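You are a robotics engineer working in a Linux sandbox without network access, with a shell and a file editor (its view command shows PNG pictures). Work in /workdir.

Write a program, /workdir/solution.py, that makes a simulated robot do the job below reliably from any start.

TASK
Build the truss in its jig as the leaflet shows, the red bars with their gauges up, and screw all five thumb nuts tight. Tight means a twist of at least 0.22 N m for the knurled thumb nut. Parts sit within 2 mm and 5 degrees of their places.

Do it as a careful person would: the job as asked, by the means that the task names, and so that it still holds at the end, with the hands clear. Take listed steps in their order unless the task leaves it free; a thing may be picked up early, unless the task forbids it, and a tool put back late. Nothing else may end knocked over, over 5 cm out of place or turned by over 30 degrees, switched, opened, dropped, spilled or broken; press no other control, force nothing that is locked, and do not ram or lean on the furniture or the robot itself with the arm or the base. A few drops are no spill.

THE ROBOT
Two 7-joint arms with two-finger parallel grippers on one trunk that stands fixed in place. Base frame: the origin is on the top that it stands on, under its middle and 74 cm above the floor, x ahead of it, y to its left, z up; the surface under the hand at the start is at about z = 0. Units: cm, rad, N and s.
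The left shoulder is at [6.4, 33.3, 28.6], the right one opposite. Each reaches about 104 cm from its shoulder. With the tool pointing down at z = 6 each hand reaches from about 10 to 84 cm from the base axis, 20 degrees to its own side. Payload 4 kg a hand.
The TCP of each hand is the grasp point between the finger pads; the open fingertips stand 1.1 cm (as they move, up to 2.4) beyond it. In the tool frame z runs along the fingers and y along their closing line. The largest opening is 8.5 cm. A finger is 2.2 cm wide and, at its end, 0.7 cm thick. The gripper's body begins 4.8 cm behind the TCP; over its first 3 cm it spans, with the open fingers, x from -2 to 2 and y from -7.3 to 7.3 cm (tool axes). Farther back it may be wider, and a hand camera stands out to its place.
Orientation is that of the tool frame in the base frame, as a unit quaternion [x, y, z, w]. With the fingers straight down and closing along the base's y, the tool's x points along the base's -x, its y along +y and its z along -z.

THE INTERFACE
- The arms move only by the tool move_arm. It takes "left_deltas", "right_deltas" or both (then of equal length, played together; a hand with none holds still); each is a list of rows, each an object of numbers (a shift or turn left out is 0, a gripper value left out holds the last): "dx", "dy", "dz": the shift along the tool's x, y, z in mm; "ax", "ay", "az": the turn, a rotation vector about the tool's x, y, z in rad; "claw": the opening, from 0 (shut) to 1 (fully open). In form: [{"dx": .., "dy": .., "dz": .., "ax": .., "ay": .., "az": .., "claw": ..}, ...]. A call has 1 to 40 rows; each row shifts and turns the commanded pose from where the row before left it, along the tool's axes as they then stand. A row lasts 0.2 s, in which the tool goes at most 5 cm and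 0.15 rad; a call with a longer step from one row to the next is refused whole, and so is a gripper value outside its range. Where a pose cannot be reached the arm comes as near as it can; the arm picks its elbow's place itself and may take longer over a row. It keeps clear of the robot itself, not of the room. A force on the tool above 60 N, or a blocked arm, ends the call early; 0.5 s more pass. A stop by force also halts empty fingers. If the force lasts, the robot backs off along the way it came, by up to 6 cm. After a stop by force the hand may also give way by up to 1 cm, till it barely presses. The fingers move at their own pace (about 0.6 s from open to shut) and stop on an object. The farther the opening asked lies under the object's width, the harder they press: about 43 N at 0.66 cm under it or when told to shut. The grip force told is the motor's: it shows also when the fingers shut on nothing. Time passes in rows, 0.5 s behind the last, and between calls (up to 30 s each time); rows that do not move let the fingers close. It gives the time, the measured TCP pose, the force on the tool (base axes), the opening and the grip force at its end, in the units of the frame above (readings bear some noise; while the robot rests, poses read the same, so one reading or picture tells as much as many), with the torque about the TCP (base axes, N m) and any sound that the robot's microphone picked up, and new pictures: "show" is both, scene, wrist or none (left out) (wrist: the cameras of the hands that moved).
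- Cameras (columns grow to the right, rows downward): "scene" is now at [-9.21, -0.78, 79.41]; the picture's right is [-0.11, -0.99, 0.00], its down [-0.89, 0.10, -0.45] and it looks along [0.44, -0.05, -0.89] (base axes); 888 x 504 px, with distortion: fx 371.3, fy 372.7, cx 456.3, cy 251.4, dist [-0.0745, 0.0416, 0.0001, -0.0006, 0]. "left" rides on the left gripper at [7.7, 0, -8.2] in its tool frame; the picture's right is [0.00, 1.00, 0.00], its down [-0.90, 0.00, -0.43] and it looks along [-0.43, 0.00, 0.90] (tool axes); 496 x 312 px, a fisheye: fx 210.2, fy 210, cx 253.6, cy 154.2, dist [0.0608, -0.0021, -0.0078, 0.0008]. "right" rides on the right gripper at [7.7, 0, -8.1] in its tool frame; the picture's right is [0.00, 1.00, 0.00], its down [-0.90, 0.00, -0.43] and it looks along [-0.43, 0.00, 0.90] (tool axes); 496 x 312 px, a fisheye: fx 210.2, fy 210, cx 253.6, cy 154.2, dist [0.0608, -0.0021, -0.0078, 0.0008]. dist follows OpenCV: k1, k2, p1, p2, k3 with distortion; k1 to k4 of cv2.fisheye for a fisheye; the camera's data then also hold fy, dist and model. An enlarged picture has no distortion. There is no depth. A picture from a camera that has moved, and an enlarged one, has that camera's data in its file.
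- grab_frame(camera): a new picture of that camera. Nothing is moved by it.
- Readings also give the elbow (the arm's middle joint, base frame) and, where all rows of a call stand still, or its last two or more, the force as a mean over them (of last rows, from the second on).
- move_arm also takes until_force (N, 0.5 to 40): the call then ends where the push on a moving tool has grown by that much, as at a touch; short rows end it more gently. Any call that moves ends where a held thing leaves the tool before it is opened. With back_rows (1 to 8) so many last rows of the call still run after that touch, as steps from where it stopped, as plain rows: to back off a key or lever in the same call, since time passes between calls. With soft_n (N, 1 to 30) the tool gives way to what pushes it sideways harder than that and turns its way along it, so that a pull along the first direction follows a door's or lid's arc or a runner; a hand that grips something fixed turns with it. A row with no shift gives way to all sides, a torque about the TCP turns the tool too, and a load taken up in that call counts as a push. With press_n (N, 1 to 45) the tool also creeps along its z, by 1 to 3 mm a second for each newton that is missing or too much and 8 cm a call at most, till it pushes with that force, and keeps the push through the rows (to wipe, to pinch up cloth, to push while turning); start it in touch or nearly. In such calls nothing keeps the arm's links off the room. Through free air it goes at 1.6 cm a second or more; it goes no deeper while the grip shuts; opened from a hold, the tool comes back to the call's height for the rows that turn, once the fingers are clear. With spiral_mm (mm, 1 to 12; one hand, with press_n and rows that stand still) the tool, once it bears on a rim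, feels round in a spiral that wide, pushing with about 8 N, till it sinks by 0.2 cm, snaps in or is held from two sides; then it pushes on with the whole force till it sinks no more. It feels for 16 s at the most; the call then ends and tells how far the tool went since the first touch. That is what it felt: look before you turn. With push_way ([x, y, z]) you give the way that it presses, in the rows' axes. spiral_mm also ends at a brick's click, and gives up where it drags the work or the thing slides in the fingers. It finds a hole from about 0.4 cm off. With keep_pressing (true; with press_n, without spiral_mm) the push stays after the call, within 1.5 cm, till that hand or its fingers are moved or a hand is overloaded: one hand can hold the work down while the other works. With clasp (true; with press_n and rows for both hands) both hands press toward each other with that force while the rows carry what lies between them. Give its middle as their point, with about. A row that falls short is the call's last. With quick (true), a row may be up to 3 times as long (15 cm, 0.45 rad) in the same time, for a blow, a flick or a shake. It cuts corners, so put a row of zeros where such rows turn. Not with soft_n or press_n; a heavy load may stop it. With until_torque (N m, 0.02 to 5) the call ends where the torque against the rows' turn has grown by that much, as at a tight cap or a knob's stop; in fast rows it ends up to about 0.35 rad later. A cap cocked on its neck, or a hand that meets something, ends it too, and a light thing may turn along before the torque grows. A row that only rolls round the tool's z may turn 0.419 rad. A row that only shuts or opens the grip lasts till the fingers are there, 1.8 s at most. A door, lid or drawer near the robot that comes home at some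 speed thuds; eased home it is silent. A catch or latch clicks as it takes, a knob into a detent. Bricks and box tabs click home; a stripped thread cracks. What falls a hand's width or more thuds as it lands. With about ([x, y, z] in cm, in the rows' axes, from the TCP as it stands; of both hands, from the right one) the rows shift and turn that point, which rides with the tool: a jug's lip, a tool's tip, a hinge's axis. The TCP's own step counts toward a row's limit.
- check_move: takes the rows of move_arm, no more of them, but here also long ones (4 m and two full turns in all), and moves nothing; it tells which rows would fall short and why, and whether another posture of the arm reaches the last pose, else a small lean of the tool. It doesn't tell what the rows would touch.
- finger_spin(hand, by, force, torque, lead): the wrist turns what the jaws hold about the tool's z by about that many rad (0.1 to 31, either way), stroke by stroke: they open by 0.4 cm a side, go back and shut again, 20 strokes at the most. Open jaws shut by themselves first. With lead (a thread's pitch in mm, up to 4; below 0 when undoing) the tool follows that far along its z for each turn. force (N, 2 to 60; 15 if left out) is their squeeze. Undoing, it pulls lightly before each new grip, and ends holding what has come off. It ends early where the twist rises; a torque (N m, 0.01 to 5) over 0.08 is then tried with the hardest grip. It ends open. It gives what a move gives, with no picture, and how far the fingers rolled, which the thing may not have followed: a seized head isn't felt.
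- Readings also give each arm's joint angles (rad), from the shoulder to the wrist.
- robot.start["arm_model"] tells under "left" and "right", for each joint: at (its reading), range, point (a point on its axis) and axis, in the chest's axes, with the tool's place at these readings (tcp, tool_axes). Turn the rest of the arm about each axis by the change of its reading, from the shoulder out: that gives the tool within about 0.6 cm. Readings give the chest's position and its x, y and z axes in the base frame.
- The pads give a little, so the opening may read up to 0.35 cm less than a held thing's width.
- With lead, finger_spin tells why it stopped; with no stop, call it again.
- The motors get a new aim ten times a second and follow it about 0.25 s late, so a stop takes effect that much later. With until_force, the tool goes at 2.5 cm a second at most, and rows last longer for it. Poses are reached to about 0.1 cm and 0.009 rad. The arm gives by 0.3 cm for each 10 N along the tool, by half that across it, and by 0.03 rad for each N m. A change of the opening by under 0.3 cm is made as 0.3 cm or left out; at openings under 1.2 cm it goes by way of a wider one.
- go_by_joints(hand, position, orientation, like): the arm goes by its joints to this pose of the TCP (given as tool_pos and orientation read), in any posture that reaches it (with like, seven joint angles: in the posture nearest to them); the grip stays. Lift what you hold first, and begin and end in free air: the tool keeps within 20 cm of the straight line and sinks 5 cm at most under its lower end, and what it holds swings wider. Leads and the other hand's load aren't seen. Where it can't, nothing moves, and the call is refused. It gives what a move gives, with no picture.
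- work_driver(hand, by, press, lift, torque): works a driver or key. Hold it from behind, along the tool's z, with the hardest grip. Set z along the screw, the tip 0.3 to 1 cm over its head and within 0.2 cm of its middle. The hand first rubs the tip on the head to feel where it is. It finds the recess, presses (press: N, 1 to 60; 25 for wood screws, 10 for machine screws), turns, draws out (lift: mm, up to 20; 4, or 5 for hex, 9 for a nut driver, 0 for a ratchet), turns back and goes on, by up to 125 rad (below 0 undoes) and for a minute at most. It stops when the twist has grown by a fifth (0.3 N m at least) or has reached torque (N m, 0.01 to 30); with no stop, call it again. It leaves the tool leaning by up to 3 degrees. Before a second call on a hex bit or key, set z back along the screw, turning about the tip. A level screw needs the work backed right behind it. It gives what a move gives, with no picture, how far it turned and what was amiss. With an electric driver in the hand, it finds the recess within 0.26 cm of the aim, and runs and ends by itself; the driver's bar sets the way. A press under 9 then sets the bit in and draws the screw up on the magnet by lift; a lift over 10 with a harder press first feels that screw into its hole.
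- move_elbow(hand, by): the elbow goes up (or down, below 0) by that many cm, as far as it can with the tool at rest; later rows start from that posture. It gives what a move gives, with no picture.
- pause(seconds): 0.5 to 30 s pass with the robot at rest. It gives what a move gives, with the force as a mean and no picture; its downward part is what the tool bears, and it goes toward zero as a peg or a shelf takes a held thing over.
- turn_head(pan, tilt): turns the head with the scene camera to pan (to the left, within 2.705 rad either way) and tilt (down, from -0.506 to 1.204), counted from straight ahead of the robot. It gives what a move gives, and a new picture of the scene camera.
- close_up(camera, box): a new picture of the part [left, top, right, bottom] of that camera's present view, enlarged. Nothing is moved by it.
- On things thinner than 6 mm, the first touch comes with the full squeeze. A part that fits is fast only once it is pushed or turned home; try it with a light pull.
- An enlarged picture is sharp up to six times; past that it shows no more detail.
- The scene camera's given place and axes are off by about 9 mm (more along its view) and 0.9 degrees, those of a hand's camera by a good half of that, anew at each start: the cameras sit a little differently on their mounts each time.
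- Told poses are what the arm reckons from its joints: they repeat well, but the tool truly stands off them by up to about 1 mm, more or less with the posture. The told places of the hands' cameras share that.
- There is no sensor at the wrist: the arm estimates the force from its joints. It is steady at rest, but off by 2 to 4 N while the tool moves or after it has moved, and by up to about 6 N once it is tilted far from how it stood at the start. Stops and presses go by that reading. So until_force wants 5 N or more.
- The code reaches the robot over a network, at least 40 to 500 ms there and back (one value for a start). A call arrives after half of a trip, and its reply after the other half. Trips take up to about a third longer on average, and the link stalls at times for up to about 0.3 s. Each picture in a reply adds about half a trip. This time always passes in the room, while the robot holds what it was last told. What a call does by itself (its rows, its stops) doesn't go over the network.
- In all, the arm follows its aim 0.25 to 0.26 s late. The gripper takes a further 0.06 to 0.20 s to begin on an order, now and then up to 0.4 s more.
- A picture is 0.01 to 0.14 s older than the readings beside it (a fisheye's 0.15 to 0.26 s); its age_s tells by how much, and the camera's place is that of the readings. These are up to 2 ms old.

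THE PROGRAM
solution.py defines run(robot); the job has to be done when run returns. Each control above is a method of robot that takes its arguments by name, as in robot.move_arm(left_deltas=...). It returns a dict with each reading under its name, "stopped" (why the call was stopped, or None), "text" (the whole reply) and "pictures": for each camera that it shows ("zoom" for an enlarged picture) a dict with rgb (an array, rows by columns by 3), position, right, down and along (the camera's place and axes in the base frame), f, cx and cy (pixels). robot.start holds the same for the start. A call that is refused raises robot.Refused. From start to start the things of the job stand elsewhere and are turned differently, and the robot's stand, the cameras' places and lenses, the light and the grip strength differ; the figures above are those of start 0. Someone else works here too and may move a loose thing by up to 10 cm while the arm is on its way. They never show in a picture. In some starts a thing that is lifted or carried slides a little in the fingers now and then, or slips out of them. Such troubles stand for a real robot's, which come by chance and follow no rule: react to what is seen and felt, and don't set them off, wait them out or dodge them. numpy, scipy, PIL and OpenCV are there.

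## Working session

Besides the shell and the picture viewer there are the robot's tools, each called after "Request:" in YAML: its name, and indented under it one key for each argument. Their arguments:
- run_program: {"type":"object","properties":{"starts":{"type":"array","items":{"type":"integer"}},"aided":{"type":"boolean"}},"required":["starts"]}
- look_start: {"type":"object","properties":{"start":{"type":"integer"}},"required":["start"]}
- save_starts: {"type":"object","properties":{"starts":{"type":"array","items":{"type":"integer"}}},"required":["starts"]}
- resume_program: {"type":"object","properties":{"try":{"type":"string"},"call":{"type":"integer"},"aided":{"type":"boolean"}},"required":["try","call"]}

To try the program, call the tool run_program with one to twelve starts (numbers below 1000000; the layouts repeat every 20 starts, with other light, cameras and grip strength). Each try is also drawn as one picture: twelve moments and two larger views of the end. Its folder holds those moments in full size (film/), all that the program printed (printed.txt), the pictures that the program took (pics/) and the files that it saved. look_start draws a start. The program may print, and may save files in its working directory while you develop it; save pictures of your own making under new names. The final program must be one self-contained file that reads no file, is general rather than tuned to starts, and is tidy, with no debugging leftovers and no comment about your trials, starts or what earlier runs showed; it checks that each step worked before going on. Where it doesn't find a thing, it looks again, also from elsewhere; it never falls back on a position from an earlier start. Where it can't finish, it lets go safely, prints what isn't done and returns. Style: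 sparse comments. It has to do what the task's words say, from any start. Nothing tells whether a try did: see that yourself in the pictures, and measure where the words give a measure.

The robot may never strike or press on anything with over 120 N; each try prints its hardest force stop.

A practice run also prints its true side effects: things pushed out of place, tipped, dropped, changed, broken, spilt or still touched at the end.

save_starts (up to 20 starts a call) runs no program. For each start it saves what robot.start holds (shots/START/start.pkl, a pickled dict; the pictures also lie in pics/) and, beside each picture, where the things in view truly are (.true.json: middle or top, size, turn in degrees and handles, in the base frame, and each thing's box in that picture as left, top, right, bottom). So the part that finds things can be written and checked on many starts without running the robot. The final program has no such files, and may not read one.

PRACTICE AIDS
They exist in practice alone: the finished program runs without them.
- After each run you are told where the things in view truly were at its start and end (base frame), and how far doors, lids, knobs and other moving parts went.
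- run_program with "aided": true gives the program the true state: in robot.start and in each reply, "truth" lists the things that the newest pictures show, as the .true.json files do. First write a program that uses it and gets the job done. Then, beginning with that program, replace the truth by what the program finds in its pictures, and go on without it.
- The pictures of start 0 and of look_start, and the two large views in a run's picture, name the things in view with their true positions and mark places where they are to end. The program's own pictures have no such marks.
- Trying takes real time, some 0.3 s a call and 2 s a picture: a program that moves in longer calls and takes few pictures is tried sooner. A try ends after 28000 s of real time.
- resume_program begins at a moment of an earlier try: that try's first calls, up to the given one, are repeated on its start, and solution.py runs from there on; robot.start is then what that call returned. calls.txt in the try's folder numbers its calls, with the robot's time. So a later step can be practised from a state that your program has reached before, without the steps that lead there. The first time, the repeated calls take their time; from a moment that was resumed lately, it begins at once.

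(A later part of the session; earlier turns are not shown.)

```bash
cd /workdir && cat src/a_geom.py src/c_arm.py
```

```text
"""Builds the truss in its jig: plates, blue, white and red bars, hanger, thumb nuts.

Lengths are in cm. Poses are 4x4 matrices. A part's frame has its origin in the
middle of its underside; the jig's lies on the table under the hanger's nest.
"""
import re
from collections import Counter
from contextlib import suppress
from dataclasses import dataclass, replace
from itertools import chain, product, takewhile

import cv2
import numpy as np
from scipy.optimize import least_squares
from scipy.spatial.transform import Rotation

PI = np.pi


# ---------------------------------------------------------------- poses

def shift(x=0.0, y=0.0, z=0.0):
    pose = np.eye(4)
    pose[:3, 3] = x, y, z
    return pose


def turn(x=0.0, y=0.0, z=0.0):
    pose = np.eye(4)
    pose[:3, :3] = cv2.Rodrigues(np.array([x, y, z], float))[0]
    return pose


def inv(pose):
    return np.linalg.inv(pose)


def apply(pose, points):
    return np.asarray(points, float) @ pose[:3, :3].T + pose[:3, 3]


def rotvec(pose):
    return Rotation.from_matrix(pose[:3, :3]).as_rotvec()


def norm(vectors):
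    return np.linalg.norm(vectors, axis=-1)


def wrap(angle):
    return (angle + PI) % (2 * PI) - PI


def tilt(pose):
    return np.arccos(np.clip(pose[2, 2], -1, 1))


def heading(pose):
    return np.arctan2(pose[1, 0] - pose[0, 1], pose[0, 0] + pose[1, 1])


def levelled(pose):
    return shift(*pose[:3, 3]) @ turn(z=heading(pose))


def apart(a, b):
    return norm(a[:2, 3] - b[:2, 3])


def askew(a, b):
    return norm(rotvec(inv(a) @ b))


DOWN = turn(x=PI)


# ---------------------------------------------------------------- shapes

def ring(radius, count, x=0.0, y=0.0):
    angles = np.arange(count) * 2 * PI / count
    return np.c_[x + radius * np.cos(angles), y + radius * np.sin(angles)]


def rectangle(x0, x1, y0, y1):
    return np.array([[x0, y0], [x1, y0], [x1, y1], [x0, y1]], float)


def prism(outline, z0, z1):
    return np.array([[x, y, z] for z in (z0, z1) for x, y in outline])


def line_edge(a, b, z, count, room):
    """Edge samples: point, direction (the face lies to its left), room to the next edge."""
    a, b = np.array(a, float), np.array(b, float)
    along = (b - a) / norm(b - a)
    return np.array([[*(a + (b - a) * (i + 1) / (count + 1)), z, *along, 0, room] for i in range(count)])


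def polygon_edge(outline, z, count, room):
    return np.vstack([line_edge(a, b, z, count, room) for a, b in zip(outline, np.roll(outline, -1, 0))])


def arc_edge(x, y, z, radius, count, room, start=0.0, sweep=2 * PI):
    angles = start + (np.arange(count) + 0.5) * sweep / count
    way = np.sign(sweep)
    return np.array([[x + radius * c, y + radius * s, z, -way * s, way * c, 0, room]
                     for c, s in zip(np.cos(angles), np.sin(angles))])


def hole_edge(x, y, z, radius, count, room):
    return arc_edge(x, y, z, radius, count, room, sweep=-2 * PI)


def moved_edges(pose, edges):
    return np.c_[apply(pose, edges[:, :3]), edges[:, 3:6] @ pose[:3, :3].T, edges[:, 6]]


@dataclass(eq=False)
class Kind:
    name: str
    colour: str
    count: int
    outline: np.ndarray
    face: float             # height of the face that the outline bounds
    height: float
    edges: np.ndarray
    solids: list            # convex pieces
    symmetry: int
    width: float = 0.0      # between the fingers
    floor: float = 0.0      # how low the fingertips go on it
    holes: tuple = ()       # x, radius at the top and at the underside, room round it

    def like(self, pose, other):
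        """The pose, turned by the part's symmetry to be most like the other."""
        angle, step = heading(inv(pose) @ other), 2 * PI / self.symmetry
        return pose @ turn(z=angle if self is NUT else round(angle / step) * step)


NODE_PITCH, TRAY_TOP, BOARD_TOP, PLATE_TOP, BAR_TOP, STUD_TOP = 13.0, 0.8, 1.4, 2.6, 3.2, 4.1
NODES = NODE_PITCH * np.array([[-1, 0], [0, 0], [1, 0], [-0.5, 0.75 ** 0.5], [0.5, 0.75 ** 0.5]])
PINS = ring(1.5, 6)
KNOB, FLANGE = 1.4, 2.1


def make_jig():
    board = rectangle(-17, 17, -6.6, 15.4)
    rail = np.vstack([line_edge((-1.11, 2.675), (1.11, 2.675), 1.9, 4, 1.0),
                      line_edge((1.11, 2.255), (-1.11, 2.255), 1.75, 2, 0.16),
                      line_edge((1.11, 2.675), (1.11, 2.41), 1.9, 1, 0.3),
                      line_edge((-1.11, 2.41), (-1.11, 2.675), 1.9, 1, 0.3)])
    edges = [moved_edges(shift(*node) @ turn(z=k * PI / 3), rail) for node in NODES for k in range(6)]
    edges += [polygon_edge(rectangle(-1, 1, -5.64, -4.84)[::-1], PLATE_TOP, 3, 0.6),
              polygon_edge(board, BOARD_TOP, 16, 4.0)]
    return Kind("jig", "black", 1, board, BOARD_TOP, PLATE_TOP, np.vstack(edges), [prism(board, 0, BOARD_TOP)], 2)


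def make_plate():
    outline = ring(2.505, 6)
    edges = [polygon_edge(outline, 1.2, 10, 2.0), arc_edge(0, 0, 2.7, 0.185, 10, 0.15)]
    solids = [prism(outline, 0, 1.2), prism(ring(0.27, 8), 1.2, 2.7)]
    solids += [prism(ring(0.23, 6, *pin), 1.2, 1.75) for pin in PINS]
    return Kind("gusset plate", "white", 5, outline, 1.2, 2.7, np.vstack(edges), solids, 6, 4.4, 0.62)


def make_bar(name, colour, count):
    outline = rectangle(-5.55, 5.55, -0.44, 0.44)
    edges = [line_edge((-4.7, -0.44), (4.7, -0.44), 0.6, 14, 1.5),
             arc_edge(5, 0, 0.6, 0.6, 12, 1.5, -2.0, 4.0), hole_edge(5, 0, 0.6, 0.31, 12, 0.29)]
    edges = np.vstack(edges + [moved_edges(turn(z=PI), e) for e in edges])
    solids = [prism(piece, 0, 0.6) for piece in (rectangle(-5, 5, -0.44, 0.44), ring(0.6, 16, -5), ring(0.6, 16, 5))]
    holes = (-5, 0.31, 0.31, 0.29), (5, 0.31, 0.31, 0.29)
    return Kind(name, colour, count, outline, 0.6, 0.6, edges, solids, 2, 0.9, -0.25, holes)


def make_hanger():
    outline = rectangle(-2.44, 2.44, -1.33, 1.33)
    edges = [polygon_edge(outline, 0.6, 10, 2.0), hole_edge(-1.05, 0, 0.6, 0.61, 16, 0.7)]
    edges += [hole_edge(1.97, y, 0.6, 0.29, 10, 0.3) for y in (-0.75, 0.75)]
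    return Kind("load hanger", "green", 1, outline, 0.6, 0.6, np.vstack(edges), [prism(outline, 0, 0.6)], 1, 2.66, 0.08)


def make_nut():
    outline = ring(FLANGE, 24)
    edges = [arc_edge(0, 0, 0.33, FLANGE, 40, 2.0), arc_edge(0, 0, 1.6, 1.37, 24, 0.2),
             hole_edge(0, 0, 1.6, 0.32, 16, 0.8)]
    solids = [prism(outline, 0, 0.33), prism(ring(KNOB, 16), 0.33, 1.6)]
    return Kind("thumb nut", "yellow", 5, outline, 0.33, 1.6, np.vstack(edges), solids, 16, 2.7, 0.55, ((0, 0.32, 0.39, 0.8),))


JIG, PLATE, HANGER, NUT = make_jig(), make_plate(), make_hanger(), make_nut()
CHORD, PLAIN, GAUGED = make_bar("blue bar", "blue", 3), make_bar("white bar", "white", 2), make_bar("red bar", "red", 2)
# In its nest a plate's far edges melt into the rails, so there its pins help to place it.
NESTED = replace(PLATE, edges=np.vstack([PLATE.edges] + [hole_edge(*pin, 1.2, 0.23, 8, 0.18) for pin in PINS]))
BARS = (CHORD, PLAIN, GAUGED)
KINDS = (PLATE, *BARS, HANGER, NUT)


# ---------------------------------------------------------------- the hand

OPENING = 8.5


def fingertip(gap):
    """How far the fingertips stand beyond the TCP."""
    return np.sqrt(5.7 ** 2 - (gap / 2 - 0.55) ** 2) - 3.3


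def finger_thickness(above_tip):
    return np.interp(above_tip, (0.45, 0.55, 0.95, 3.0, 4.0), (0.72, 1.1, 1.35, 1.4, 2.5))


HAND_CORNERS = np.array([[x, side * y, z] for side in (1, -1) for x, y, z in
                         [(10, 2.3, -7.5), (9, 4.5, -14), (2, 6.8, -5), (-2, 6.8, -5), (-4, 3, -14), (4, 3, -30)]])


@dataclass(eq=False)
class Grasp:
    pose: np.ndarray        # of the tool in the part's frame
    width: float
    cost: float
    direct: bool = False    # the part can go to its seat in this grip
    underhand: bool = False


def grasps(kind):
    """Grasps from the part's top, upright or leaning about the closing line."""
    count = {PLATE: 6, NUT: 12}.get(kind, 2)
    spots = [(shift(), kind.width, 0.0)]
    if kind in BARS:
        spots += [(shift(x), kind.width, 0.8 * abs(x)) for x in (-2.3, 2.3, -3.4, 3.4)]
    elif kind is HANGER:
        spots = [(shift(-0.3), kind.width, 0.0)] + [(shift(x), kind.width, 1 + abs(x)) for x in (-2.5, -1.5, 1.5, 2.5)]
        spots += [(shift(y=y) @ turn(z=PI / 2), np.ptp(kind.outline[:, 0]), 2.5 + abs(y)) for y in (0, -1.2, 1.2)]
    if kind.height < 1:
        spots += [(spot @ shift(z=0.33 - kind.floor), width, cost + 2.0) for spot, width, cost in spots]
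    for (spot, width, cost), lean, k in product(spots, np.arange(-6, 7) * 0.085, range(count)):
        tips = spot @ shift(z=kind.floor + 1.1 * abs(np.sin(lean))) @ turn(z=2 * PI * k / count)
        yield Grasp(tips @ DOWN @ turn(y=lean) @ shift(z=-fingertip(width)), width,
                    cost + 2.5 * abs(lean) + 0.4 * (lean != 0), direct=cost < 2 and not (lean and kind is NUT))


def underhand_grasps(kind):
    """Grasps from a part's side or underside that leave room for the other hand to take it from the top."""
    if kind in BARS:
        leans = np.arange(-2, 3) * 0.17
        frames = [(shift(x, 0, 0.3) @ turn(x=roll) @ turn(z=spin), 0.6 if roll else 0.9, 0.4)
                  for x, roll, spin in product((-3.4, -2.3, 2.3, 3.4), (-PI / 2, 0, PI / 2), (0, PI))]
    else:
        count, leans = {PLATE: 6, NUT: 24}.get(kind, 2), np.arange(-9, 10) * 0.17
        frames = [(shift(z=kind.face / 2) @ turn(z=PI / 2 + 2 * PI * k / count), np.ptp(kind.outline[:, 0]), 0.55)
                  for k in range(count)]
    for (frame, width, depth), lean in product(frames, leans):
        pose = frame @ turn(y=lean) @ shift(z=depth - fingertip(width))
        if pose[2, 0] < 0.6:
            yield Grasp(pose, width, 1.5 * abs(lean) + 0.1 * abs(frame[0, 3]), underhand=True)


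def all_grasps(kind):
    return [*grasps(kind), *underhand_grasps(kind)]


def hand_solids(gap):
    y, tip = gap / 2, fingertip(gap)
    finger = [prism(rectangle(-1.15, 1.15, y, y + 0.8), tip - 3.9, tip),
              np.vstack([prism(rectangle(-0.8, 0.8, y + 0.5, y + 1.4), tip - 3, tip - 1.6),
                         prism(rectangle(-1.5, 1.5, y + 0.45, y + 2.5), tip - 5.5, tip - 3.9)]),
              np.vstack([prism(rectangle(-2, 2, y + 0.45, y + 2.5), tip - 5.5, tip - 3.9),
                         prism(rectangle(-2, 2, 0.7, 7.3), -10, -9)])]
    return finger + [solid * [1, -1, 1] for solid in finger] + [prism(rectangle(-2.1, 2.1, -4, 4), -7, -4.8)]


# ---------------------------------------------------------------- moving

class Trouble(Exception):
    """A step did not go as meant."""


WRIST = 30.95               # from the wrist's centre to the TCP
NEAR_BOX = (138, 40, 370, 272)
WIDE_BOX = (74, 4, 434, 244)


class Arm:
    def __init__(self, robot, name):
        self.robot, self.name = robot, name
        self.side = 1 if name == "left" else -1
        joints = np.array(robot.start["arm_model"][name]["point"]) + robot.start["chest position"]
        self.shoulder = np.r_[joints[0, :2], joints[1, 2]]
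        self.correction = np.eye(4)
        self.note(robot.start)
        self.aim = self.tool
        self.mount = None

    def note(self, reply):
        self.reply = reply
        self.tool = shift(*self.reading("tool_pos"))
        self.tool[:3, :3] = Rotation.from_quat(self.reading("orientation")).as_matrix()
        self.gap = self.reading("finger_gap")

    def reading(self, what):
        return self.reply[f"{self.name}_{what}"]

    def look(self, box=NEAR_BOX):
        picture = self.robot.close_up(camera=self.name, box=list(box))["pictures"]["zoom"]
        view = View(picture, self.correction)
        if self.mount is None:
            self.note(self.robot.pause(seconds=0.5))
            self.mount = inv(self.tool) @ view.told
        view.tool = view.told @ inv(self.mount)
        view.clear = view.without(apply(view.tool, solid) for solid in hand_solids(self.gap))
        keep(view, self)  #DEV
        return view

    def polar(self, pose):
        """Wrist radius and bearing round the shoulder, TCP height, roll from the bearing, and lean."""
        wrist = pose[:3, 3] - WRIST * pose[:3, 2] - self.shoulder
        bearing = np.arctan2(wrist[1], wrist[0])
        upright = turn(z=-bearing) @ pose @ DOWN
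        roll = heading(upright)
        return np.r_[norm(wrist[:2]), bearing, pose[2, 3], roll, rotvec(upright @ turn(z=-roll))[:2]]

    def from_polar(self, radius, bearing, z, roll, lean_x=0.0, lean_y=0.0):
        pose = turn(z=bearing) @ turn(lean_x, lean_y) @ turn(z=roll) @ DOWN
        pose[:2, 3] = self.shoulder[:2] + radius * np.array([np.cos(bearing), np.sin(bearing)]) + WRIST * pose[:2, 2]
        pose[2, 3] = z
        return pose

    def stretch(self, pose):
        return norm(pose[:3, 3] - WRIST * pose[:3, 2] - self.shoulder)

    def route(self, goals, height, start=None):
        """Up to the height, across by way of the goals but wide of the shoulder, and down to the last."""
        stops = np.array([self.polar(pose) for pose in [self.aim if start is None else start, *goals]])
        stops[:, 2] = np.maximum(stops[:, 2], height)
        if start is None and abs(stops[0, 3]) > 2.3 and stops[0, 3] * self.side * self.reading("joint angles")[6] > 0:
            stops[0, 3] -= 2 * PI * np.sign(stops[0, 3])
        path = []
        for a, b in zip(stops, stops[1:]):
            first, last = a[0] * np.exp(1j * a[1]), b[0] * np.exp(1j * b[1])
            legs = int(max(abs(b[1] - a[1]) / 0.3, abs(b[3] - a[3]) / 0.7, norm(b[4:] - a[4:]) / 0.2)) + 1
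            for share in np.linspace(0, 1, legs + 1):
                wrist = first + (last - first) * share
                radius = max(abs(wrist), min(a[0], b[0], 28.0))
                path.append(self.from_polar(radius, np.angle(wrist), *(a + (b - a) * share)[2:]))
        return path + [goals[-1]]

    def rows(self, path, step, swing):
        rows, here = [], self.aim
        for goal in path:
            travel, spin = goal[:3, 3] - here[:3, 3], rotvec(inv(here) @ goal)
            count = int(np.ceil(max(norm(travel) / step, norm(spin) / swing) - 1e-4))
            for i in range(count):
                axes = (here @ turn(*spin * i / count))[:3, :3]
                values = np.r_[10 * travel @ axes, spin] / count
                rows.append(dict(zip(("dx", "dy", "dz", "ax", "ay", "az"), values.tolist())))
            here = goal
        return rows

    def can_follow(self, path):
        rows = self.rows(path, 100.0, 1.5)
        try:
            return not rows or "short" not in self.robot.check_move(**{f"{self.name}_deltas": rows})["text"]
        except self.robot.Refused:
            return False

    def send(self, rows, **options):
        for first in range(0, len(rows), 40):
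            self.note(self.robot.move_arm(**{f"{self.name}_deltas": rows[first:first + 40]}, **options))
            if self.reply["stopped"] or "short" in self.reply["text"]: log('   stop', (self.reply["stopped"] or '').split(';')[0].replace('the force on the tool changed by as much as was asked', 'touch'), [l for l in self.reply["text"].splitlines() if 'short' in l])  #DEV
            if self.reply["stopped"]:
                break
        return self.reply["stopped"]

    def follow(self, path, step=4.0, swing=0.145, gap=None, rest=0, **options):
        """Moves through the poses; returns why it stopped early, or None."""
        rows = self.rows(path, step, swing) + [{} for _ in range(rest)] or [{}]
        if gap is not None:
            rows[0]["claw"] = gap / OPENING
        stopped = self.send(rows, **options)
        self.aim = path[-1].copy()
        if apart(self.aim, self.tool) > 0.6 or askew(self.aim, self.tool) > 0.04:
            self.aim = self.tool
            return stopped or "out of reach"
        if stopped or abs(self.aim[2, 3] - self.tool[2, 3]) > 0.6 + 0.04 * options.get("until_force", 0):
            self.aim[2, 3] = self.tool[2, 3]
            return stopped or "out of reach"
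        if rest:
            drift = inv(self.aim) @ self.tool
            self.aim = self.aim @ shift(*0.4 * drift[:3, 3]) @ turn(*0.3 * rotvec(drift))
        return None

    def go(self, path, **options):
        stopped = self.follow(path, **options)
        if stopped:
            raise Trouble(f"the {self.name} arm stopped: {stopped}")

    def grip(self, gap):
        self.send([{"claw": float(np.clip(gap / OPENING, 0, 1))}])

    def home(self):
        return self.from_polar(33.0, 0.8 * self.side, 30.0, 0.0)

    def unwind(self):
        """Takes the plain elbow-up posture, high above the table."""
        radius, bearing, _, roll = self.polar(self.aim)[:4]
        self.follow([shift(z=max(0.0, 14 - self.aim[2, 3])) @ self.aim,
                     self.from_polar(min(radius, 36.0), bearing, 36.0, roll)])
        for outward in (0.4, 0.0, 0.8, -0.4):
            goal = self.from_polar(36.0, outward * self.side, 36.0, 0.0)
            try:
                self.note(self.robot.go_by_joints(
                    hand=self.name, position=goal[:3, 3].tolist(),
                    orientation=Rotation.from_matrix(goal[:3, :3]).as_quat().tolist(),
                    like=[-outward, 0.12, 0.0, 1.56, 0.0, 1.46, 0.0]))
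            except self.robot.Refused:
                continue
            self.aim = self.tool if self.reply["stopped"] else goal
            return
```

```bash
cd /workdir && cat src/b_vision.py
```

```text
# ---------------------------------------------------------------- seeing

def camera_pose(picture):
    pose = shift(*picture["position"])
    axes = np.array([picture["right"], picture["down"], picture["along"]]).T
    pose[:3, :3] = Rotation.from_matrix(axes).as_matrix()
    return pose


def sample(image, pixels):
    pixels = np.asarray(pixels, np.float32)
    if not len(pixels):
        return np.zeros((0,) + image.shape[2:])
    grid = pixels.reshape(len(pixels), -1, 2)
    values = cv2.remap(image, grid, None, cv2.INTER_LINEAR, borderMode=cv2.BORDER_REPLICATE)
    return values.reshape(pixels.shape[:-1] + image.shape[2:])


def correlate(image, kernel):
    return cv2.filter2D(image, -1, kernel, borderType=cv2.BORDER_CONSTANT)


FAINTEST = {"white": 4.7, "blue": 0.3, "red": 0.35, "green": 0.27, "yellow": 0.18}


def likeness(rgb, colour):
    r, g, b = np.moveaxis(np.log(rgb + 20.0), -1, 0)
    if colour == "white":
        return np.minimum(np.minimum(r, g), b)
    if colour == "black":
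        return -g
    if colour == "blue":
        return np.minimum(b - r, 2 * (b - g))
    if colour == "red":
        return r - g - np.maximum(g - b, 0)
    if colour == "green":
        return g - np.maximum(r, b)
    return np.minimum(r, g) - b - np.maximum(r - g - 0.35, 0)


class View:
    """An undistorted picture with the pose of its camera."""

    def __init__(self, picture, correction):
        self.rgb = cv2.GaussianBlur(picture["rgb"].astype(np.float32), (0, 0), 0.7)
        self.f = picture["f"]
        self.centre = np.array([picture["cx"], picture["cy"]]) - 0.5
        self.told = camera_pose(picture)
        self.pose = self.told @ correction
        self.tool = None
        self.clear = np.zeros(self.rgb.shape[:2], np.uint8)
        self.clear[3:-3, 3:-3] = 1
        self.clear_below = self.clear   # for what lies lower than the truss
        self.tints = {}

    def tint(self, colour):
        if colour not in self.tints:
            self.tints[colour] = likeness(self.rgb, colour)
        return self.tints[colour]

    def tint_at(self, colour, points):
        return sample(self.tint(colour), self.project(points))

    def local(self, points):
        return (points - self.pose[:3, 3]) @ self.pose[:3, :3]

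    def project(self, points):
        local = self.local(points)
        return local[..., :2] / np.maximum(local[..., 2:], 0.3) * self.f + self.centre

    def on_plane(self, pixels, z):
        rays = np.c_[(np.atleast_2d(pixels) - self.centre) / self.f, np.ones(len(np.atleast_2d(pixels)))]
        rays = rays @ self.pose[:3, :3].T
        return self.pose[:3, 3] + rays * (z - self.pose[2, 3]) / np.minimum(rays[:, 2:], -0.3)

    def without(self, solids):
        """The mask of what is seen past these convex solids."""
        clear = self.clear.copy()
        for solid in solids:
            hull = cv2.convexHull(np.clip(self.project(solid), -9999, 9999).round().astype(np.int32))
            cv2.fillConvexPoly(clear, hull, 0)
            cv2.polylines(clear, [hull], True, 0, 3)
        return clear


def solids_at(kind, pose):
    return [apply(pose, solid) for solid in kind.solids]


def eye_side(view, kind, pose):
    """The direction from the part's middle to the camera, in the part's axes."""
    ray = apply(inv(pose), view.pose[:3, 3]) - (0, 0, kind.face / 2)
    return ray / norm(ray)


def shows_top(view, kind, pose):
    return tilt(pose) < 0.4 or eye_side(view, kind, pose)[2] > 0.45


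def silhouette(view, kind, pose):
    """Edge samples along the outline that the part shows against what is behind it."""
    loops, edges = [], []
    for solid in solids_at(kind, pose):
        hull = cv2.convexHull(np.float32(view.project(solid)), clockwise=True, returnPoints=False)[:, 0]
        loops.append(solid[[*hull, hull[0]]])
    for loop in loops:
        lengths = np.r_[0, norm(np.diff(view.project(loop), axis=0)).cumsum()]
        stops = np.linspace(0, lengths[-1], int(14 + 3 * norm(np.ptp(loop, axis=0))), endpoint=False)
        points, ahead = (np.array([np.interp(stops + step, lengths, axis) for axis in loop.T]).T for step in (0, 0.01))
        free = np.ones(len(points), bool)
        for other in (np.float32(view.project(other)) for other in loops if other is not loop):
            free &= [cv2.pointPolygonTest(other, pixel, False) < 0 for pixel in view.project(points)]
        along = (ahead - points) / (norm(ahead - points)[:, None] + 1e-12)
        edges.append(np.c_[points, along, np.full(len(points), 2.0)][free])
    return np.vstack(edges)


def tumbled_edges(view, kind, pose):
    """The outline of a part that is seen from its side or from below, and the holes that show."""
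    rise = eye_side(view, kind, pose)[2]
    if rise < -0.72:
        holes = [arc_edge(x, 0, lower - upper, (upper + lower) / 2, 12, room) for x, upper, lower, room in kind.holes]
        return moved_edges(pose, np.vstack([kind.edges[kind.edges[:, 6] > 1] * (1, 1, 0, -1, -1, 1, 1), *holes]))
    holes = [hole_edge(x, 0, kind.height, upper, 12, room) if rise > 0 else arc_edge(x, 0, 0, lower, 12, room)
             for x, upper, lower, room in kind.holes if abs(rise) > 0.35]
    return np.vstack([silhouette(view, kind, pose), *(moved_edges(pose, hole) for hole in holes)])


def facing_edges(view, kind, pose, by_colour=False):
    """The model edges that can be seen from the camera; by colour, a near side face counts with the part."""
    if not shows_top(view, kind, pose):
        return tumbled_edges(view, kind, pose)
    edges = kind.edges.copy()
    ray = apply(inv(pose), view.pose[:3, 3]) - edges[:, :3]
    ray /= ray[:, 2:]
    outer, facing = edges[:, 6] > 1, ray[:, 0] * edges[:, 4] - ray[:, 1] * edges[:, 3]
    feet = edges[outer & (facing > 0.2 / kind.face)] * (1, 1, 0, 1, 1, 1, 1)
    if by_colour and kind not in (PLATE, NESTED):
        edges[outer & (facing > 0), 2] *= 0.1 if kind in (JIG, HANGER) else 0.5
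    if kind is NUT:
        slant = ray[:, :2] * (kind.height - kind.face)
        behind_knob = outer & (norm(edges[:, :2] + slant) < KNOB + 0.08)
        on_flange = (edges[:, 6] < 0.3) & (facing < 0.08) & (norm(edges[:, :2] - slant) < FLANGE + 0.05)
        edges = edges[~behind_knob & ~on_flange]
    elif kind in (PLATE, NESTED):
        pin = ~outer & (edges[:, 2] == kind.face)
        edges = edges[(np.where(pin, -facing, facing) > -0.1 * norm(ray[:, :2])) | (outer & (kind is PLATE))]
    if kind in (HANGER, NUT) and not by_colour:
        edges = np.vstack([edges, feet])
    return moved_edges(pose, edges)


def trace_edges(view, edges, colour, reach):
    """Looks across each model edge for the nearest strong step: of the part's colour, or with none of any."""
    pixels = view.project(edges[:, :3])
    along = view.project(edges[:, :3] + 0.01 * edges[:, 3:6]) - pixels
    along /= norm(along)[:, None] + 1e-12
    inward = along[:, ::-1] * [1, -1]
    steps = np.arange(-np.ceil(reach) - 1.5, np.ceil(reach) + 2, 0.5)
    grid = (pixels[:, None, None] + steps[:, None, None] * inward[:, None, None]
            + np.array([-1.2, 0, 1.2])[:, None] * along[:, None, None])
    if colour:
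        profile = sample(view.tint(colour), grid).mean(2)
        slope = (profile[:, 2:] - profile[:, :-2]) / 0.025
    else:
        profile = sample(view.rgb, grid).mean(2)
        slope = norm(profile[:, 2:] - profile[:, :-2]) / np.minimum(1.5 + 0.04 * profile.mean((1, 2)), 5)[:, None]
    before, here, after, steps = slope[:, :-2], slope[:, 1:-1], slope[:, 2:], steps[2:-2]
    peak = (here >= before) & (here > after) & (here > 1) & (here > 0.25 * here.max(1, keepdims=True))
    merit = peak * np.sqrt(np.abs(here)) * np.exp(-(steps / reach) ** 2)
    best = np.arange(len(edges)), merit.argmax(1)
    bend = np.minimum(before[best] - 2 * here[best] + after[best], -1e-6)
    found = merit[best] > 0
    offset = np.where(found, steps[best[1]] + 0.25 * (before[best] - after[best]) / bend, 0)
    return pixels + inward * offset[:, None], inward, found


@dataclass
class Fit:
    pose: np.ndarray
    support: float = 0.0    # share of the visible model edges that the picture bears out
    seen: float = 0.0       # share of the model edges that are visible
    matches: tuple = None   # model points, their pixels, edge normals


FREE = (1.5, 1.5, 1.5, 0.3, 0.3, 0.3)
LEEWAY = (0.08, 0.08, 0.08, 0.015, 0.015, 0.015)
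STEADY = (0.4, 0.4, 0.08, 0.006, 0.006, 0.02)


def match_edges(view, kind, pose, colour, reach, clear):
    """Model points, the edges found for them with their normals, which were found, and the share that is visible."""
    edges = facing_edges(view, kind, pose, colour)
    size = edges[:, 6] * view.f / np.maximum(view.local(edges[:, :3])[:, 2], 1.0)
    edges = edges[(size > max(1.5 * reach, 3.5)) | (edges[:, 6] > 1)]
    pixels = view.project(edges[:, :3])
    visible = sample(clear, pixels) * np.maximum(sample(view.clear_below, pixels), edges[:, 2] > PLATE_TOP) > 0
    if visible.sum() < 10:
        return None
    return apply(inv(pose), edges[visible, :3]), *trace_edges(view, edges[visible], colour, reach), visible.mean()


def fit_pose(view, kind, guess, slack=FREE, search=0.5, clear=None, frame=None, start=None, beside=None):
    """Fits a model's edges to a view and any other beside it. slack is the doubt about the guess, in frame's axes."""
    masked = [(beside, beside.clear)] if beside else []
    masked.append((view, view.clear if clear is None else clear))
    frame = guess @ shift(z=kind.face) if frame is None else frame
    stiffness = np.diag(1 / np.square(slack))
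    pose = guess if start is None else start
    scale = view.f / max(view.local(frame[:3, 3])[2], 5.0)
    reach = max(search * scale, 3.0)
    stages = []
    while reach > 2.9:
        stages.append((kind.colour, reach))
        reach *= 0.65
    for colour, reach in stages + [(None, 2.5), (None, 2.0)]:
        matches = {eye: match_edges(eye, kind, pose, colour, reach, mask) for eye, mask in masked}
        if not all(matches.values()):
            if colour:
                continue
            return Fit(pose)
        for spread in (reach / 2, reach / 3, reach / 4):
            moved = inv(frame) @ pose @ inv(guess) @ frame
            curvature, gradient = stiffness.copy(), stiffness @ np.r_[moved[:3, 3], rotvec(moved)]
            for eye, (model, targets, normals, found, seen) in matches.items():
                points = apply(pose, model)
                local = eye.local(points)
                error = ((eye.project(points) - targets) * normals).sum(1)
                slope = np.c_[normals, -(normals * local[:, :2]).sum(1) / local[:, 2]] * eye.f / local[:, 2:]
                slope = slope @ eye.pose[:3, :3].T @ frame[:3, :3]
                jacobian = np.c_[slope, np.cross(apply(inv(frame), points) - moved[:3, 3], slope)]
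                weighted = jacobian.T * found / (1 + (error / spread) ** 2) ** 2 / (reach / 2.5) ** 2
                curvature += weighted @ jacobian
                gradient += weighted @ error
            step = -np.linalg.solve(curvature, gradient)
            moved[:3, :3] = turn(*step[3:])[:3, :3] @ moved[:3, :3]
            moved[:3, 3] += step[:3]
            pose = frame @ moved @ inv(frame) @ guess
    if beside:
        # Two views never quite agree, so each bears the pose out with a little leeway of its own.
        fits = [fit_pose(eye, kind, pose, LEEWAY, 0.2, mask) for eye, mask in masked]
        return Fit(pose, *np.mean([(fit.support - 0.3 * apart(fit.pose, pose), fit.seen) for fit in fits], 0))
    good = found & (np.abs(error) < max(0.9, 0.03 * scale))
    return Fit(pose, good.mean(), seen, (model[good], targets[good], normals[good]))


def likely_places(view, kind, base, most):
    """Level poses on the plane z = base at which a patch of the kind's colour and outline shows."""
    cell, rim = (0.5, 2.0) if kind is JIG else (0.2, 0.6)
    z, eye = base + kind.face, view.pose[:3, 3]
    rows, columns = view.clear.shape
    corners = view.on_plane([[0, 0], [columns, 0], [0, rows], [columns, rows]], z)[:, :2]
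    sight = (3.0 if kind is JIG else 1.2) * eye[2]
    low = np.max([corners.min(0), eye[:2] - sight, (0, -70)], 0)
    high = np.min([corners.max(0), eye[:2] + sight, (65, 70)], 0)
    if (high - low).min() < 5:
        return []
    xs, ys = np.meshgrid(np.arange(low[0], high[0], cell), np.arange(low[1], high[1], cell))
    pixels = view.project(np.dstack([xs, ys, np.full(xs.shape, z)]))
    valid = sample(view.clear, pixels).astype(np.float32)
    plan = sample(cv2.GaussianBlur(view.rgb, (0, 0), 0.3 * cell * view.f / eye[2]), pixels)
    tint = likeness(plan, kind.colour)
    tint = (tint - np.median(tint)) * valid
    across, down = (cv2.Sobel(np.log(plan + 20), -1, *order, scale=1 / 8) for order in ((1, 0), (0, 1)))
    weight = valid / ((across ** 2 + down ** 2).sum(2) + 0.002)
    grain = (across ** 2 - down ** 2).sum(2) * weight, (2 * across * down).sum(2) * weight

    half = int((norm(kind.outline).max() + rim) / cell) + 1
    disc = cv2.getStructuringElement(cv2.MORPH_ELLIPSE, (2 * round(rim / cell) + 1,) * 2)
    border = kind.edges[kind.edges[:, 6] > 1]
    best, best_angle = np.zeros(xs.shape, np.float32), np.zeros(xs.shape)
    spacing = {PLATE: 0.175, HANGER: 0.2, NUT: 1.0}.get(kind, 0.0785)
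    for angle in np.arange(0, 2 * PI / max(kind.symmetry, 2), spacing):
        inside = np.zeros((2 * half + 1,) * 2, np.float32)
        outline = kind.outline @ turn(z=angle)[:2, :2].T / cell + half
        cv2.fillConvexPoly(inside, (outline * 16).round().astype(np.int32), 1, shift=4)
        around = cv2.dilate(inside, disc) - inside
        score = np.minimum(1.5 * correlate(tint, inside / inside.sum() - around / around.sum()), 0.5)
        edges = moved_edges(turn(z=angle), border)
        at, twice = (edges[:, 1::-1] / cell + half).round().astype(int), 2 * np.arctan2(edges[:, 4], edges[:, 3])
        for field, values in zip(grain, (np.cos(twice), np.sin(twice))):
            kernel = np.zeros_like(inside)
            np.add.at(kernel, tuple(at.T), -values / len(edges))
            score += correlate(field, kernel)
        better = score > best
        best[better], best_angle[better] = score[better], angle
    places = []
    while len(places) < most and best.max() > {JIG: 0.3, NUT: 0.55}.get(kind, 0.8):
        at = np.unravel_index(best.argmax(), best.shape)
        places.append(shift(xs[at], ys[at], base) @ turn(z=best_angle[at]))
        outline = (kind.outline @ places[-1][:2, :2].T / cell + at[::-1]).round().astype(np.int32)
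        cv2.fillConvexPoly(best, outline, 0)
        cv2.polylines(best, [outline], True, 0, 7)
    return places


def find_jig(view, hint=None):
    middle = shift(*JIG.outline.mean(0))

    def guesses():
        if hint is not None:
            yield hint
        for place in likely_places(view, JIG, 0.0, 3):
            yield from (place, place @ middle @ turn(z=PI) @ inv(middle))

    best = Fit(hint)
    for guess in guesses():
        fit = fit_pose(view, JIG, guess, (2, 2, 2, 0.03, 0.03, 0.1), 2.0, frame=guess @ middle)
        if fit.support > best.support and fit.seen > 0.4:
            best = fit
        if best.support > 0.85:
            break
    return best if best.support > 0.42 else None


def has_colour(view, kind, pose, share):
    """Whether the face has the kind's colour, and stands out by it along this share of its border."""
    border, normal = moved_edges(pose, kind.edges[kind.edges[:, 6] > 1]), pose[:3, 2]
    if not shows_top(view, kind, pose):
        border, normal = silhouette(view, kind, pose), pose[:3, :3] @ eye_side(view, kind, pose)
    if kind in BARS:
        border = border[norm(border[:, :3] - pose[:3, 3]) < 4.6]
    inward = np.cross(normal, border[:, 3:6])
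    inner, outer = (view.project(border[:, :3] + depth * inward) for depth in (0.25, -0.6))
    visible = sample(view.clear, inner) > 0
    if visible.sum() < 8:
        return False
    face, ground = (sample(view.rgb, pixels[visible]) for pixels in (inner, outer))
    tint = likeness(face, kind.colour)
    if kind.colour == "white" and np.ptp(np.log(np.median(face, 0) + 20)) > 0.2:
        return False
    stands_out = np.mean(tint - likeness(ground, kind.colour) > 0.08)
    return np.median(tint) > FAINTEST[kind.colour] and stands_out >= share


def best_fit(view, kind, guess, starts, **options):
    """Fits from one start after another till a fit is beyond doubt."""
    best = Fit(guess)
    for start in starts:
        fit = fit_pose(view, kind, start if guess is None else guess, start=start, **options)
        if fit.support > best.support + 0.01 and fit.seen > (0.06 if kind is JIG else 0.3):
            best = fit
        if best.support > 0.92:
            break
    return best


def fit_expected(view, kind, guess, firm, loose, starts, margin=0.1, **options):
    """Keeps the fit close to the guess, unless the picture speaks clearly for another pose."""
    other = best_fit(view, kind, guess, starts, slack=loose, search=0.4, **options)
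    close = best_fit(view, kind, guess, [guess, other.pose], slack=firm, search=0.12, **options)
    close.other = other.other = other  #DEV
    return close if close.support > other.support - margin else other


def along_sight(view, pose, rise):
    """The pose, raised along the line of sight."""
    ray = view.pose[:3, 3] - pose[:3, 3]
    return shift(*ray * rise / ray[2]) @ pose


def tumbles(view, kind, place):
    """Poses in which a dropped part that shows at the place may have come to rest."""
    if kind in (PLATE, NUT):
        tips = [*ring(2.5, 12), *ring(1.6, 12)] if kind is PLATE else ring(2.0, 12)
        spins, middle, rises = [turn(*tip) for tip in [(PI, 0), *tips, *ring(0.7, 8)]], 0.6, (1.8, 0.0)
    else:
        spins = [turn(y=pitch) @ turn(x=roll) for roll in (PI / 2, 0.9, -0.9) for pitch in (0, 0.17, -0.17)]
        middle, rises = 0.3, (0.3, 1.5, -0.9)
    level = shift(*apply(place, [0, 0, kind.face])) @ turn(z=np.arctan2(place[1, 0], place[0, 0]))
    return [along_sight(view, level, rise) @ spin @ shift(z=-middle) for rise in rises for spin in [*spins, turn()]]


def is_doubtful(fit):
    return fit.support < 0.87 or tilt(fit.pose) > 0.35


def is_lettering(view, pose):
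    tint = view.tint_at("white", apply(pose, [[x, 0, 0.3] for x in np.linspace(-4.4, 4.4, 90)]))
    dark = tint < np.median(tint) - 0.15
    return np.count_nonzero(dark[1:] & ~dark[:-1]) > 4


def runs_on(view, pose):
    """Whether the sides of a supposed bar go on past one of its ends, as a rail's or a lead's do."""
    shares = []
    for way in (1, -1):
        edges = facing_edges(view, PLAIN, pose @ shift(way * 4.2))
        edges = edges[np.abs(way * apply(inv(pose), edges[:, :3])[:, 0] - 7.2) < 1.4]
        targets, _, found = trace_edges(view, edges, "white", 2.0)
        shares.append(np.mean(found & (norm(targets - view.project(edges[:, :3])) < 1.5)))
    log('    runs on', np.round(shares, 2), pose[:3, 3]) if max(shares) > 0.5 else None  #DEV
    return max(shares) > 0.7


def is_face_down(view, kind, pose):
    """Whether a gauge or a plate's pins are on the other face than the pose has them."""
    rise = eye_side(view, kind, pose)[2]
    z = kind.face * (rise > 0)
    if kind is GAUGED and abs(rise) > 0.25:
        patch = apply(pose, [[x, 0, z] for x in (-0.4, 0, 0.4)])
        return view.tint_at("red" if rise > 0 else "yellow", patch).min() > 0.35
    if kind is PLATE and abs(rise) > 0.5 and tilt(pose) > 0.3:
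        pins = moved_edges(pose, np.vstack([hole_edge(*pin, z, 0.23, 8, 0.18) for pin in PINS]))
        return (trace_edges(view, pins, None, 2.0)[2].mean() > 0.4) != (rise > 0)
    return False


def fit_loose(view, kind, place, tumbled=True, beside=None):
    face = shift(z=kind.face)
    starts = [place, place @ turn(z=PI)] if kind is HANGER else [place]
    tips = [(0, 0.12), (0, -0.12), (0, 0.25), (0, -0.25)] if kind in BARS else ring(0.28, 6)
    starts += [start @ face @ turn(*tip) @ inv(face) for tip in tips for start in starts]
    slack = 1.5, 1.5, 1.0, 0.04 if kind in BARS and not beside else 0.3, 0.3, 0.3
    fit = best_fit(view, kind, None, starts, slack=slack, search=0.6, beside=beside)
    if tumbled and (fit.support < 0.9 or (kind is NUT and tilt(fit.pose) > 0.1)):
        other = best_fit(view, kind, None, tumbles(view, kind, place), search=0.9, beside=beside)
        if other.support:
            other = fit_pose(view, kind, other.pose, beside=beside)
        other.upright = fit  #DEV
        if other.support > max(fit.support + (0.03 if kind is NUT else 0.08), 0.74):
            fit = other
    if fit.support < 0.7 or not has_colour(view, kind, fit.pose, 0.65 if kind in BARS else 0.4):
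        return None
    if kind is PLAIN and (is_lettering(view, fit.pose) or is_doubtful(fit) and runs_on(beside or view, fit.pose)):
        return None
    if any(is_face_down(eye, kind, fit.pose) for eye in (view, beside) if eye):
        fit.pose = fit.pose @ face @ DOWN
    return fit


def fit_twice(view, beside, kind, pose):
    """The fit to two views of a part whose height is in doubt, or None."""
    places = [along_sight(view, pose, z - pose[2, 3]) for z in (pose[2, 3], 1.0, 3.0)]
    fits = [fit for place in places if (fit := fit_loose(view, kind, place, beside=beside))]
    return max(fits, key=lambda fit: fit.support, default=None)


def find_parts(view, kind, rise=0.0, tumbled=True):
    places = likely_places(view, kind, rise + (1.6 if kind.height < 1 else 0.8), kind.count + 2)
    core = prism(0.4 * kind.outline, kind.face, kind.face)
    fits = (fit_loose(view, kind, place, tumbled) for place in places
            if view.tint_at(kind.colour, apply(place, core)).max() > FAINTEST[kind.colour])
    least = 0.7 if tumbled or kind in (HANGER, NUT) else 0.84
    return [fit for fit in fits if fit and fit.support > least and fit.seen > 0.6 and -1.2 < fit.pose[2, 3] < 6.5]


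def calibrate(views, fits, known=None):
    """Finds how a camera really sits, from a known jig or, along with the jig, from views at several rolls."""
    def unpack(p):
        return shift(*p[:3]) @ turn(*p[3:6]), shift(p[6], p[7]) @ turn(z=p[8]) if known is None else known

    def errors(p):
        correction, jig = unpack(p)
        parts = [p[:3] / 1.0, p[3:6] / 0.02]
        for view, (model, targets, normals) in zip(views, (fit.matches for fit in fits)):
            view.pose = view.told @ correction
            parts.append(((view.project(apply(jig, model)) - targets) * normals).sum(1))
        return np.concatenate(parts)

    start = np.r_[np.zeros(6), fits[0].pose[:2, 3], heading(fits[0].pose)][:9 if known is None else 6]
    rough = least_squares(errors, start, x_scale="jac")
    fine = least_squares(errors, rough.x, x_scale="jac", loss="soft_l1", f_scale=0.5)
    return unpack(fine.x)
```

```bash
cd /workdir && sed -n 320,336p src/d_job.py; cat dev/data.py dev/resume.py dev/x_sab2.py; cat dev/sum.sh
```

```text
    def is_built_in(self, view, kind, fit):
        """Whether the line of sight leads to a part in its seat, and not clearly to one on top of it."""
        spine = np.array([[x * (kind in BARS), 0, kind.face / 2] for x in (-5, 5)])
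        leeway = 3.0 if kind in BARS else 1.3, 1.3, 1.0
        for seat in self.seats:
            if seat.filled and seat.kind is kind:
                frame = inv(shift(z=seat.lift) @ self.jig @ seat.pose)
                eye = (frame @ view.pose)[:3, 3]
                rays = apply(frame @ fit.pose, spine) - eye
                ends = eye + rays * (kind.face / 2 - eye[2]) / rays[:, 2:]
                plain = fit.support > 0.85 and (kind not in BARS or tilt(fit.pose) < 0.35)
                on_top = plain and (frame @ fit.pose)[2, 3] > 0.3 + 0.04 * norm(eye)
                if not on_top and any(norm((ends - way) / leeway).max() < 1 for way in (spine, spine[::-1])):
                    return True
        return False

import sys, pickle, json, time
sys.path.insert(0,'/workdir/dev')
from lib import *
np.set_printoptions(precision=3, suppress=True, linewidth=160)
def load(s, run='006'):
    out=[]
    for cam, what, d in pickle.load(open(f'/workdir/runs/{run}_start{s}/views.pkl','rb')):
        v=View.__new__(View); v.__dict__.update(d); v.rgb=v.rgb.astype(np.float32); v.tints={}
        out.append((cam,what,v))
    return out
def truth(s):
    T={}
    for c in ('scene','left','right'):
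        for t in json.load(open(f'/workdir/shots/{s%20}/pics/000_{c}.true.json'))['things']:
            T[(t['name'],tuple(t['centre']))]=t
    return list(T.values())
NAME={'gusset plate':PLATE,'chord bar':CHORD,'plain bar':PLAIN,'gauged bar':GAUGED,'load hanger':HANGER,'knurled thumb nut':NUT,'truss jig':JIG}
def draw(view, items, scale=1):
    im=np.ascontiguousarray(view.rgb.clip(0,255).astype(np.uint8))
    if scale!=1: im=cv2.resize(im,None,fx=scale,fy=scale,interpolation=cv2.INTER_CUBIC)
    for kind,pose,col,*txt in items:
        px=(view.project(facing_edges(view,kind,pose)[:,:3])+0.5)*scale-0.5
        for p in px:
            if abs(p).max()<5000: cv2.circle(im,(int(round(p[0])),int(round(p[1]))),1 if scale>1 else 0,col,-1)
        if txt:
            c=px.mean(0)
            cv2.putText(im,txt[0],(int(c[0])-10,int(c[1])),0,0.4,(0,0,0),3); cv2.putText(im,txt[0],(int(c[0])-10,int(c[1])),0,0.4,col,1)
    return im
def sheet(ims, cols, path, scale=1.0):
    ims=[cv2.resize(i,None,fx=scale,fy=scale,interpolation=cv2.INTER_AREA) if scale!=1 else i for i in ims]
    h=max(i.shape[0] for i in ims); w=max(i.shape[1] for i in ims)
    rows=(len(ims)+cols-1)//cols
    W=np.zeros((h*rows,w*cols,3),np.uint8)
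    for k,i in enumerate(ims): W[(k//cols)*h:(k//cols)*h+i.shape[0],(k%cols)*w:(k%cols)*w+i.shape[1]]=i
    cv2.imwrite(path,W[...,::-1])
S6=[0,1,3,4,5,10,13,17]
import glob, os
def views(run):
    d=glob.glob(f'/workdir/runs/{run}')[0]; out=[]
    with open(d+'/views.pkl','rb') as f:
        while True:
            try: out.append(pickle.load(f))
            except EOFError: break
    pics=sorted(glob.glob(d+'/pics/*_zoom.png'),key=lambda p:int(os.path.basename(p).split('_')[0]))
    pics=pics[-len(out):]
    for m,p in zip(out,pics): m['file']=p
    if len(out)!=len(pics): print('count mismatch',len(out),len(pics))
    return {m['n']:m for m in out}
def view(m):
    j=json.load(open(m['file'][:-3]+'json')); j['rgb']=cv2.imread(m['file'])[...,::-1]
    v=View(j,np.eye(4)); assert norm(v.told[:3,3]-m['told'][:3,3])<0.01
    v.pose=m['pose']; v.tool=m['tool']
    if v.tool is not None: v.clear=v.without(apply(v.tool,s) for s in hand_solids(m['gap']))
    return v
def true_jig(s):
    tj=[t for t in truth(s) if t['name']=='truss jig'][0]
    return shift(*tj['centre'][:2])@turn(z=np.radians(tj['yaw']))@shift(y=-4.4)
def crop(v,items,c,hw,hh,scale):
    im=draw(v,items,scale); p=((v.project(np.array(c,float))+.5)*scale).astype(int)
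    im=np.pad(im,((600,600),(600,600),(0,0)))
    return im[p[1]+600-hh:p[1]+600+hh,p[0]+600-hw:p[0]+600+hw]
def show_fit(v,k,f,hw=200,hh=200,scale=3,gamma=0.5,c=None):
    import copy
    w=copy.copy(v); w.rgb=255*(v.rgb/255)**gamma
    im=draw(w,[(k,f.pose,(255,0,0))],scale)
    if f.matches:
        for p in (f.matches[1]+.5)*scale-.5: cv2.circle(im,tuple(int(round(x)) for x in p),2,(255,255,0),-1)
    p=((v.project(apply(f.pose,[0,0,k.face]) if c is None else c)+.5)*scale).astype(int)
    im=np.pad(im,((600,600),(600,600),(0,0)))
    return im[p[1]+600-hh:p[1]+600+hh,p[0]+600-hw:p[0]+600+hw]
def states(run):
    out=[]
    with open(f'/workdir/runs/{run}/states.pkl','rb') as f:
        while True:
            try: out.append(pickle.load(f))
            except EOFError: return out
class _R: start=pickle.load(open("/workdir/shots/0/start.pkl","rb"))
def job_at(run,n):
    st=[s for s in states(run) if s['n']<=n][-1]
    j=Job.__new__(Job); j.seats=leaflet(); j.jig=np.array(st['jig']); j.loose=[]; j.back=st['back']
    for s,f in zip(j.seats,st['filled']): s.filled=f
    j.arms=[Arm(_R,"left"),Arm(_R,"right")]; j.misses=[]; j.duds=[]
    return j
import lib
def loud(): lib.log=print
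lib.log=lambda *a:None
def pics(items, cols=3, width=440, path='/workdir/v/a.png'):
    ims=[]
    for run,n in items:
        V=views(run); n=min(V,key=lambda m:abs(m-n)); im=cv2.imread(V[n]['file'])[...,::-1]
        im=np.ascontiguousarray(cv2.resize(im,None,fx=width/im.shape[1],fy=width/im.shape[1],interpolation=cv2.INTER_AREA))
        cv2.putText(im,f'{run[9:]}:{n}',(4,14),0,0.5,(255,0,255),1); ims.append(im)
    sheet(ims,cols,path)
import re
def nums(s): return [float(x) for x in re.findall(r'-?\d+\.?\d*(?:e-?\d+)?',s)]
def tosses():
    out=[]
    for d in sorted(glob.glob('/workdir/runs/015_start*')):
        for l in open(d+'/log.txt'):
            w=l.split(); n=int(w[0].split('/')[0])
            if w[1]=='seat' and w[-1]=='toss': out.append([d.split('/')[-1],leaflet()[int(w[2])].kind,[],None])
            if w[1]=='tossed': out[-1][2].append(n); out[-1][3]=np.array(nums(l)[-3:])
    return [o for o in out if o[2]]
# resume.py RUN N [extra.py] -> builds solution.py that goes on from the state dumped at call N
import sys,pickle,os,json,subprocess
run,n=sys.argv[1],int(sys.argv[2]); d='/workdir/runs/'+run; st=None
if os.path.exists(d+'/states.pkl'):
    with open(d+'/states.pkl','rb') as f:
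        while True:
            try: s=pickle.load(f)
            except EOFError: break
            if s['n']<=n: st=s
else: st=pickle.load(open(d+'/state.pkl','rb'))
open('/workdir/dev/x_res.py','w').write(f'''

_ST={st!r}
_S['n']={n}
_init=Job.__init__
def _i(self,robot):
    robot.start=dict(robot.start); robot.start['pictures']=dict(scene=_ST['lens']); _init(self,robot)
Job.__init__=_i
def _prep(self):
    for a,c in zip(self.arms,_ST['corr']): a.correction=np.array(c)
    self.scene_correction=np.array(_ST['scene']); self.jig=np.array(_ST['jig']); self.back=_ST['back']
    for s,f,t in zip(self.seats,_ST['filled'],_ST['tight']): s.filled,s.tight,s.checked,s.lift=f,t,any(_ST['filled'][13:]),0.3*(s.kind is NUT and f and not t)
    self.survey([k for k in KINDS if any(s.kind is k and not s.filled for s in self.seats)])
Job.prepare=_prep
'''+(open(sys.argv[3]).read() if len(sys.argv)>3 else ''))
subprocess.run(['/workdir/dev/mk.sh','dev','/workdir/dev/x_res.py'])


_rng=np.random.default_rng(); _done=Counter()
def sabotage(job, seat, grasp):
    i=job.seats.index(seat); kind=seat.kind; arm=job.held.arm
    if not grasp.direct: return
    _done[i]+=1
    if _rng.random()>{PLATE:0.3,NUT:0.55,HANGER:0.6}.get(kind,0.4)/_done[i]**2: return
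    hold=job.held.pose; place=job.placings(arm,seat,hold)[0][1]
    path=job.way(arm,job.hover(place@inv(hold),seat))
    if not path: return
    rows=arm.rows(path,3.0,0.145)+[{},{}]; k=int(_rng.integers(1,min(len(rows),19)))
    rows[k]['claw']=min(1,(grasp.width+0.6)/OPENING); arm.send(rows[:k+3]); arm.aim=arm.tool
    arm.send([{},{}]); arm.aim=arm.tool
    log('SABOTAGE',k,len(rows),i,kind.name,arm.tool[:3,3]); arm.gap=0.0
    raise Trouble('sabotage')
def _screw(self,seat):
    if self.confirm(seat): seat.tight=True
Job.screw_home=_screw
_print=print
def print(*a,**k):
    if k or 'Trying' not in a[0]: _print(*a,**k)
#!/bin/bash
for d in /workdir/runs/$1_start*; do echo "== ${d##*/} $(tail -1 $d/log.txt | cut -d' ' -f1) $(tail -1 $d/printed.txt | cut -c1-60)"; awk '$2=="seat"{s=$3} /TROUBLE|SOUND|REFUSED|left the tool|jig again/{print "  s" s, substr($0,1,130)}' $d/log.txt | head -${2:-12}; done
```

```bash
cd /workdir && ls runs/023_start131/ | head -20; grep -n "seat 12" runs/023_start131/log.txt | head; ls runs/023_start131/film | tail -3
```

```text
calls.txt
film
film.png
log.txt
pics
printed.txt
solution.py
states.pkl
views.pkl
432:565/1045 seat 12 load hanger
439:589/1088 seat 12 load hanger
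09_988s.png
10_1218s.png
11_1421s.png
```

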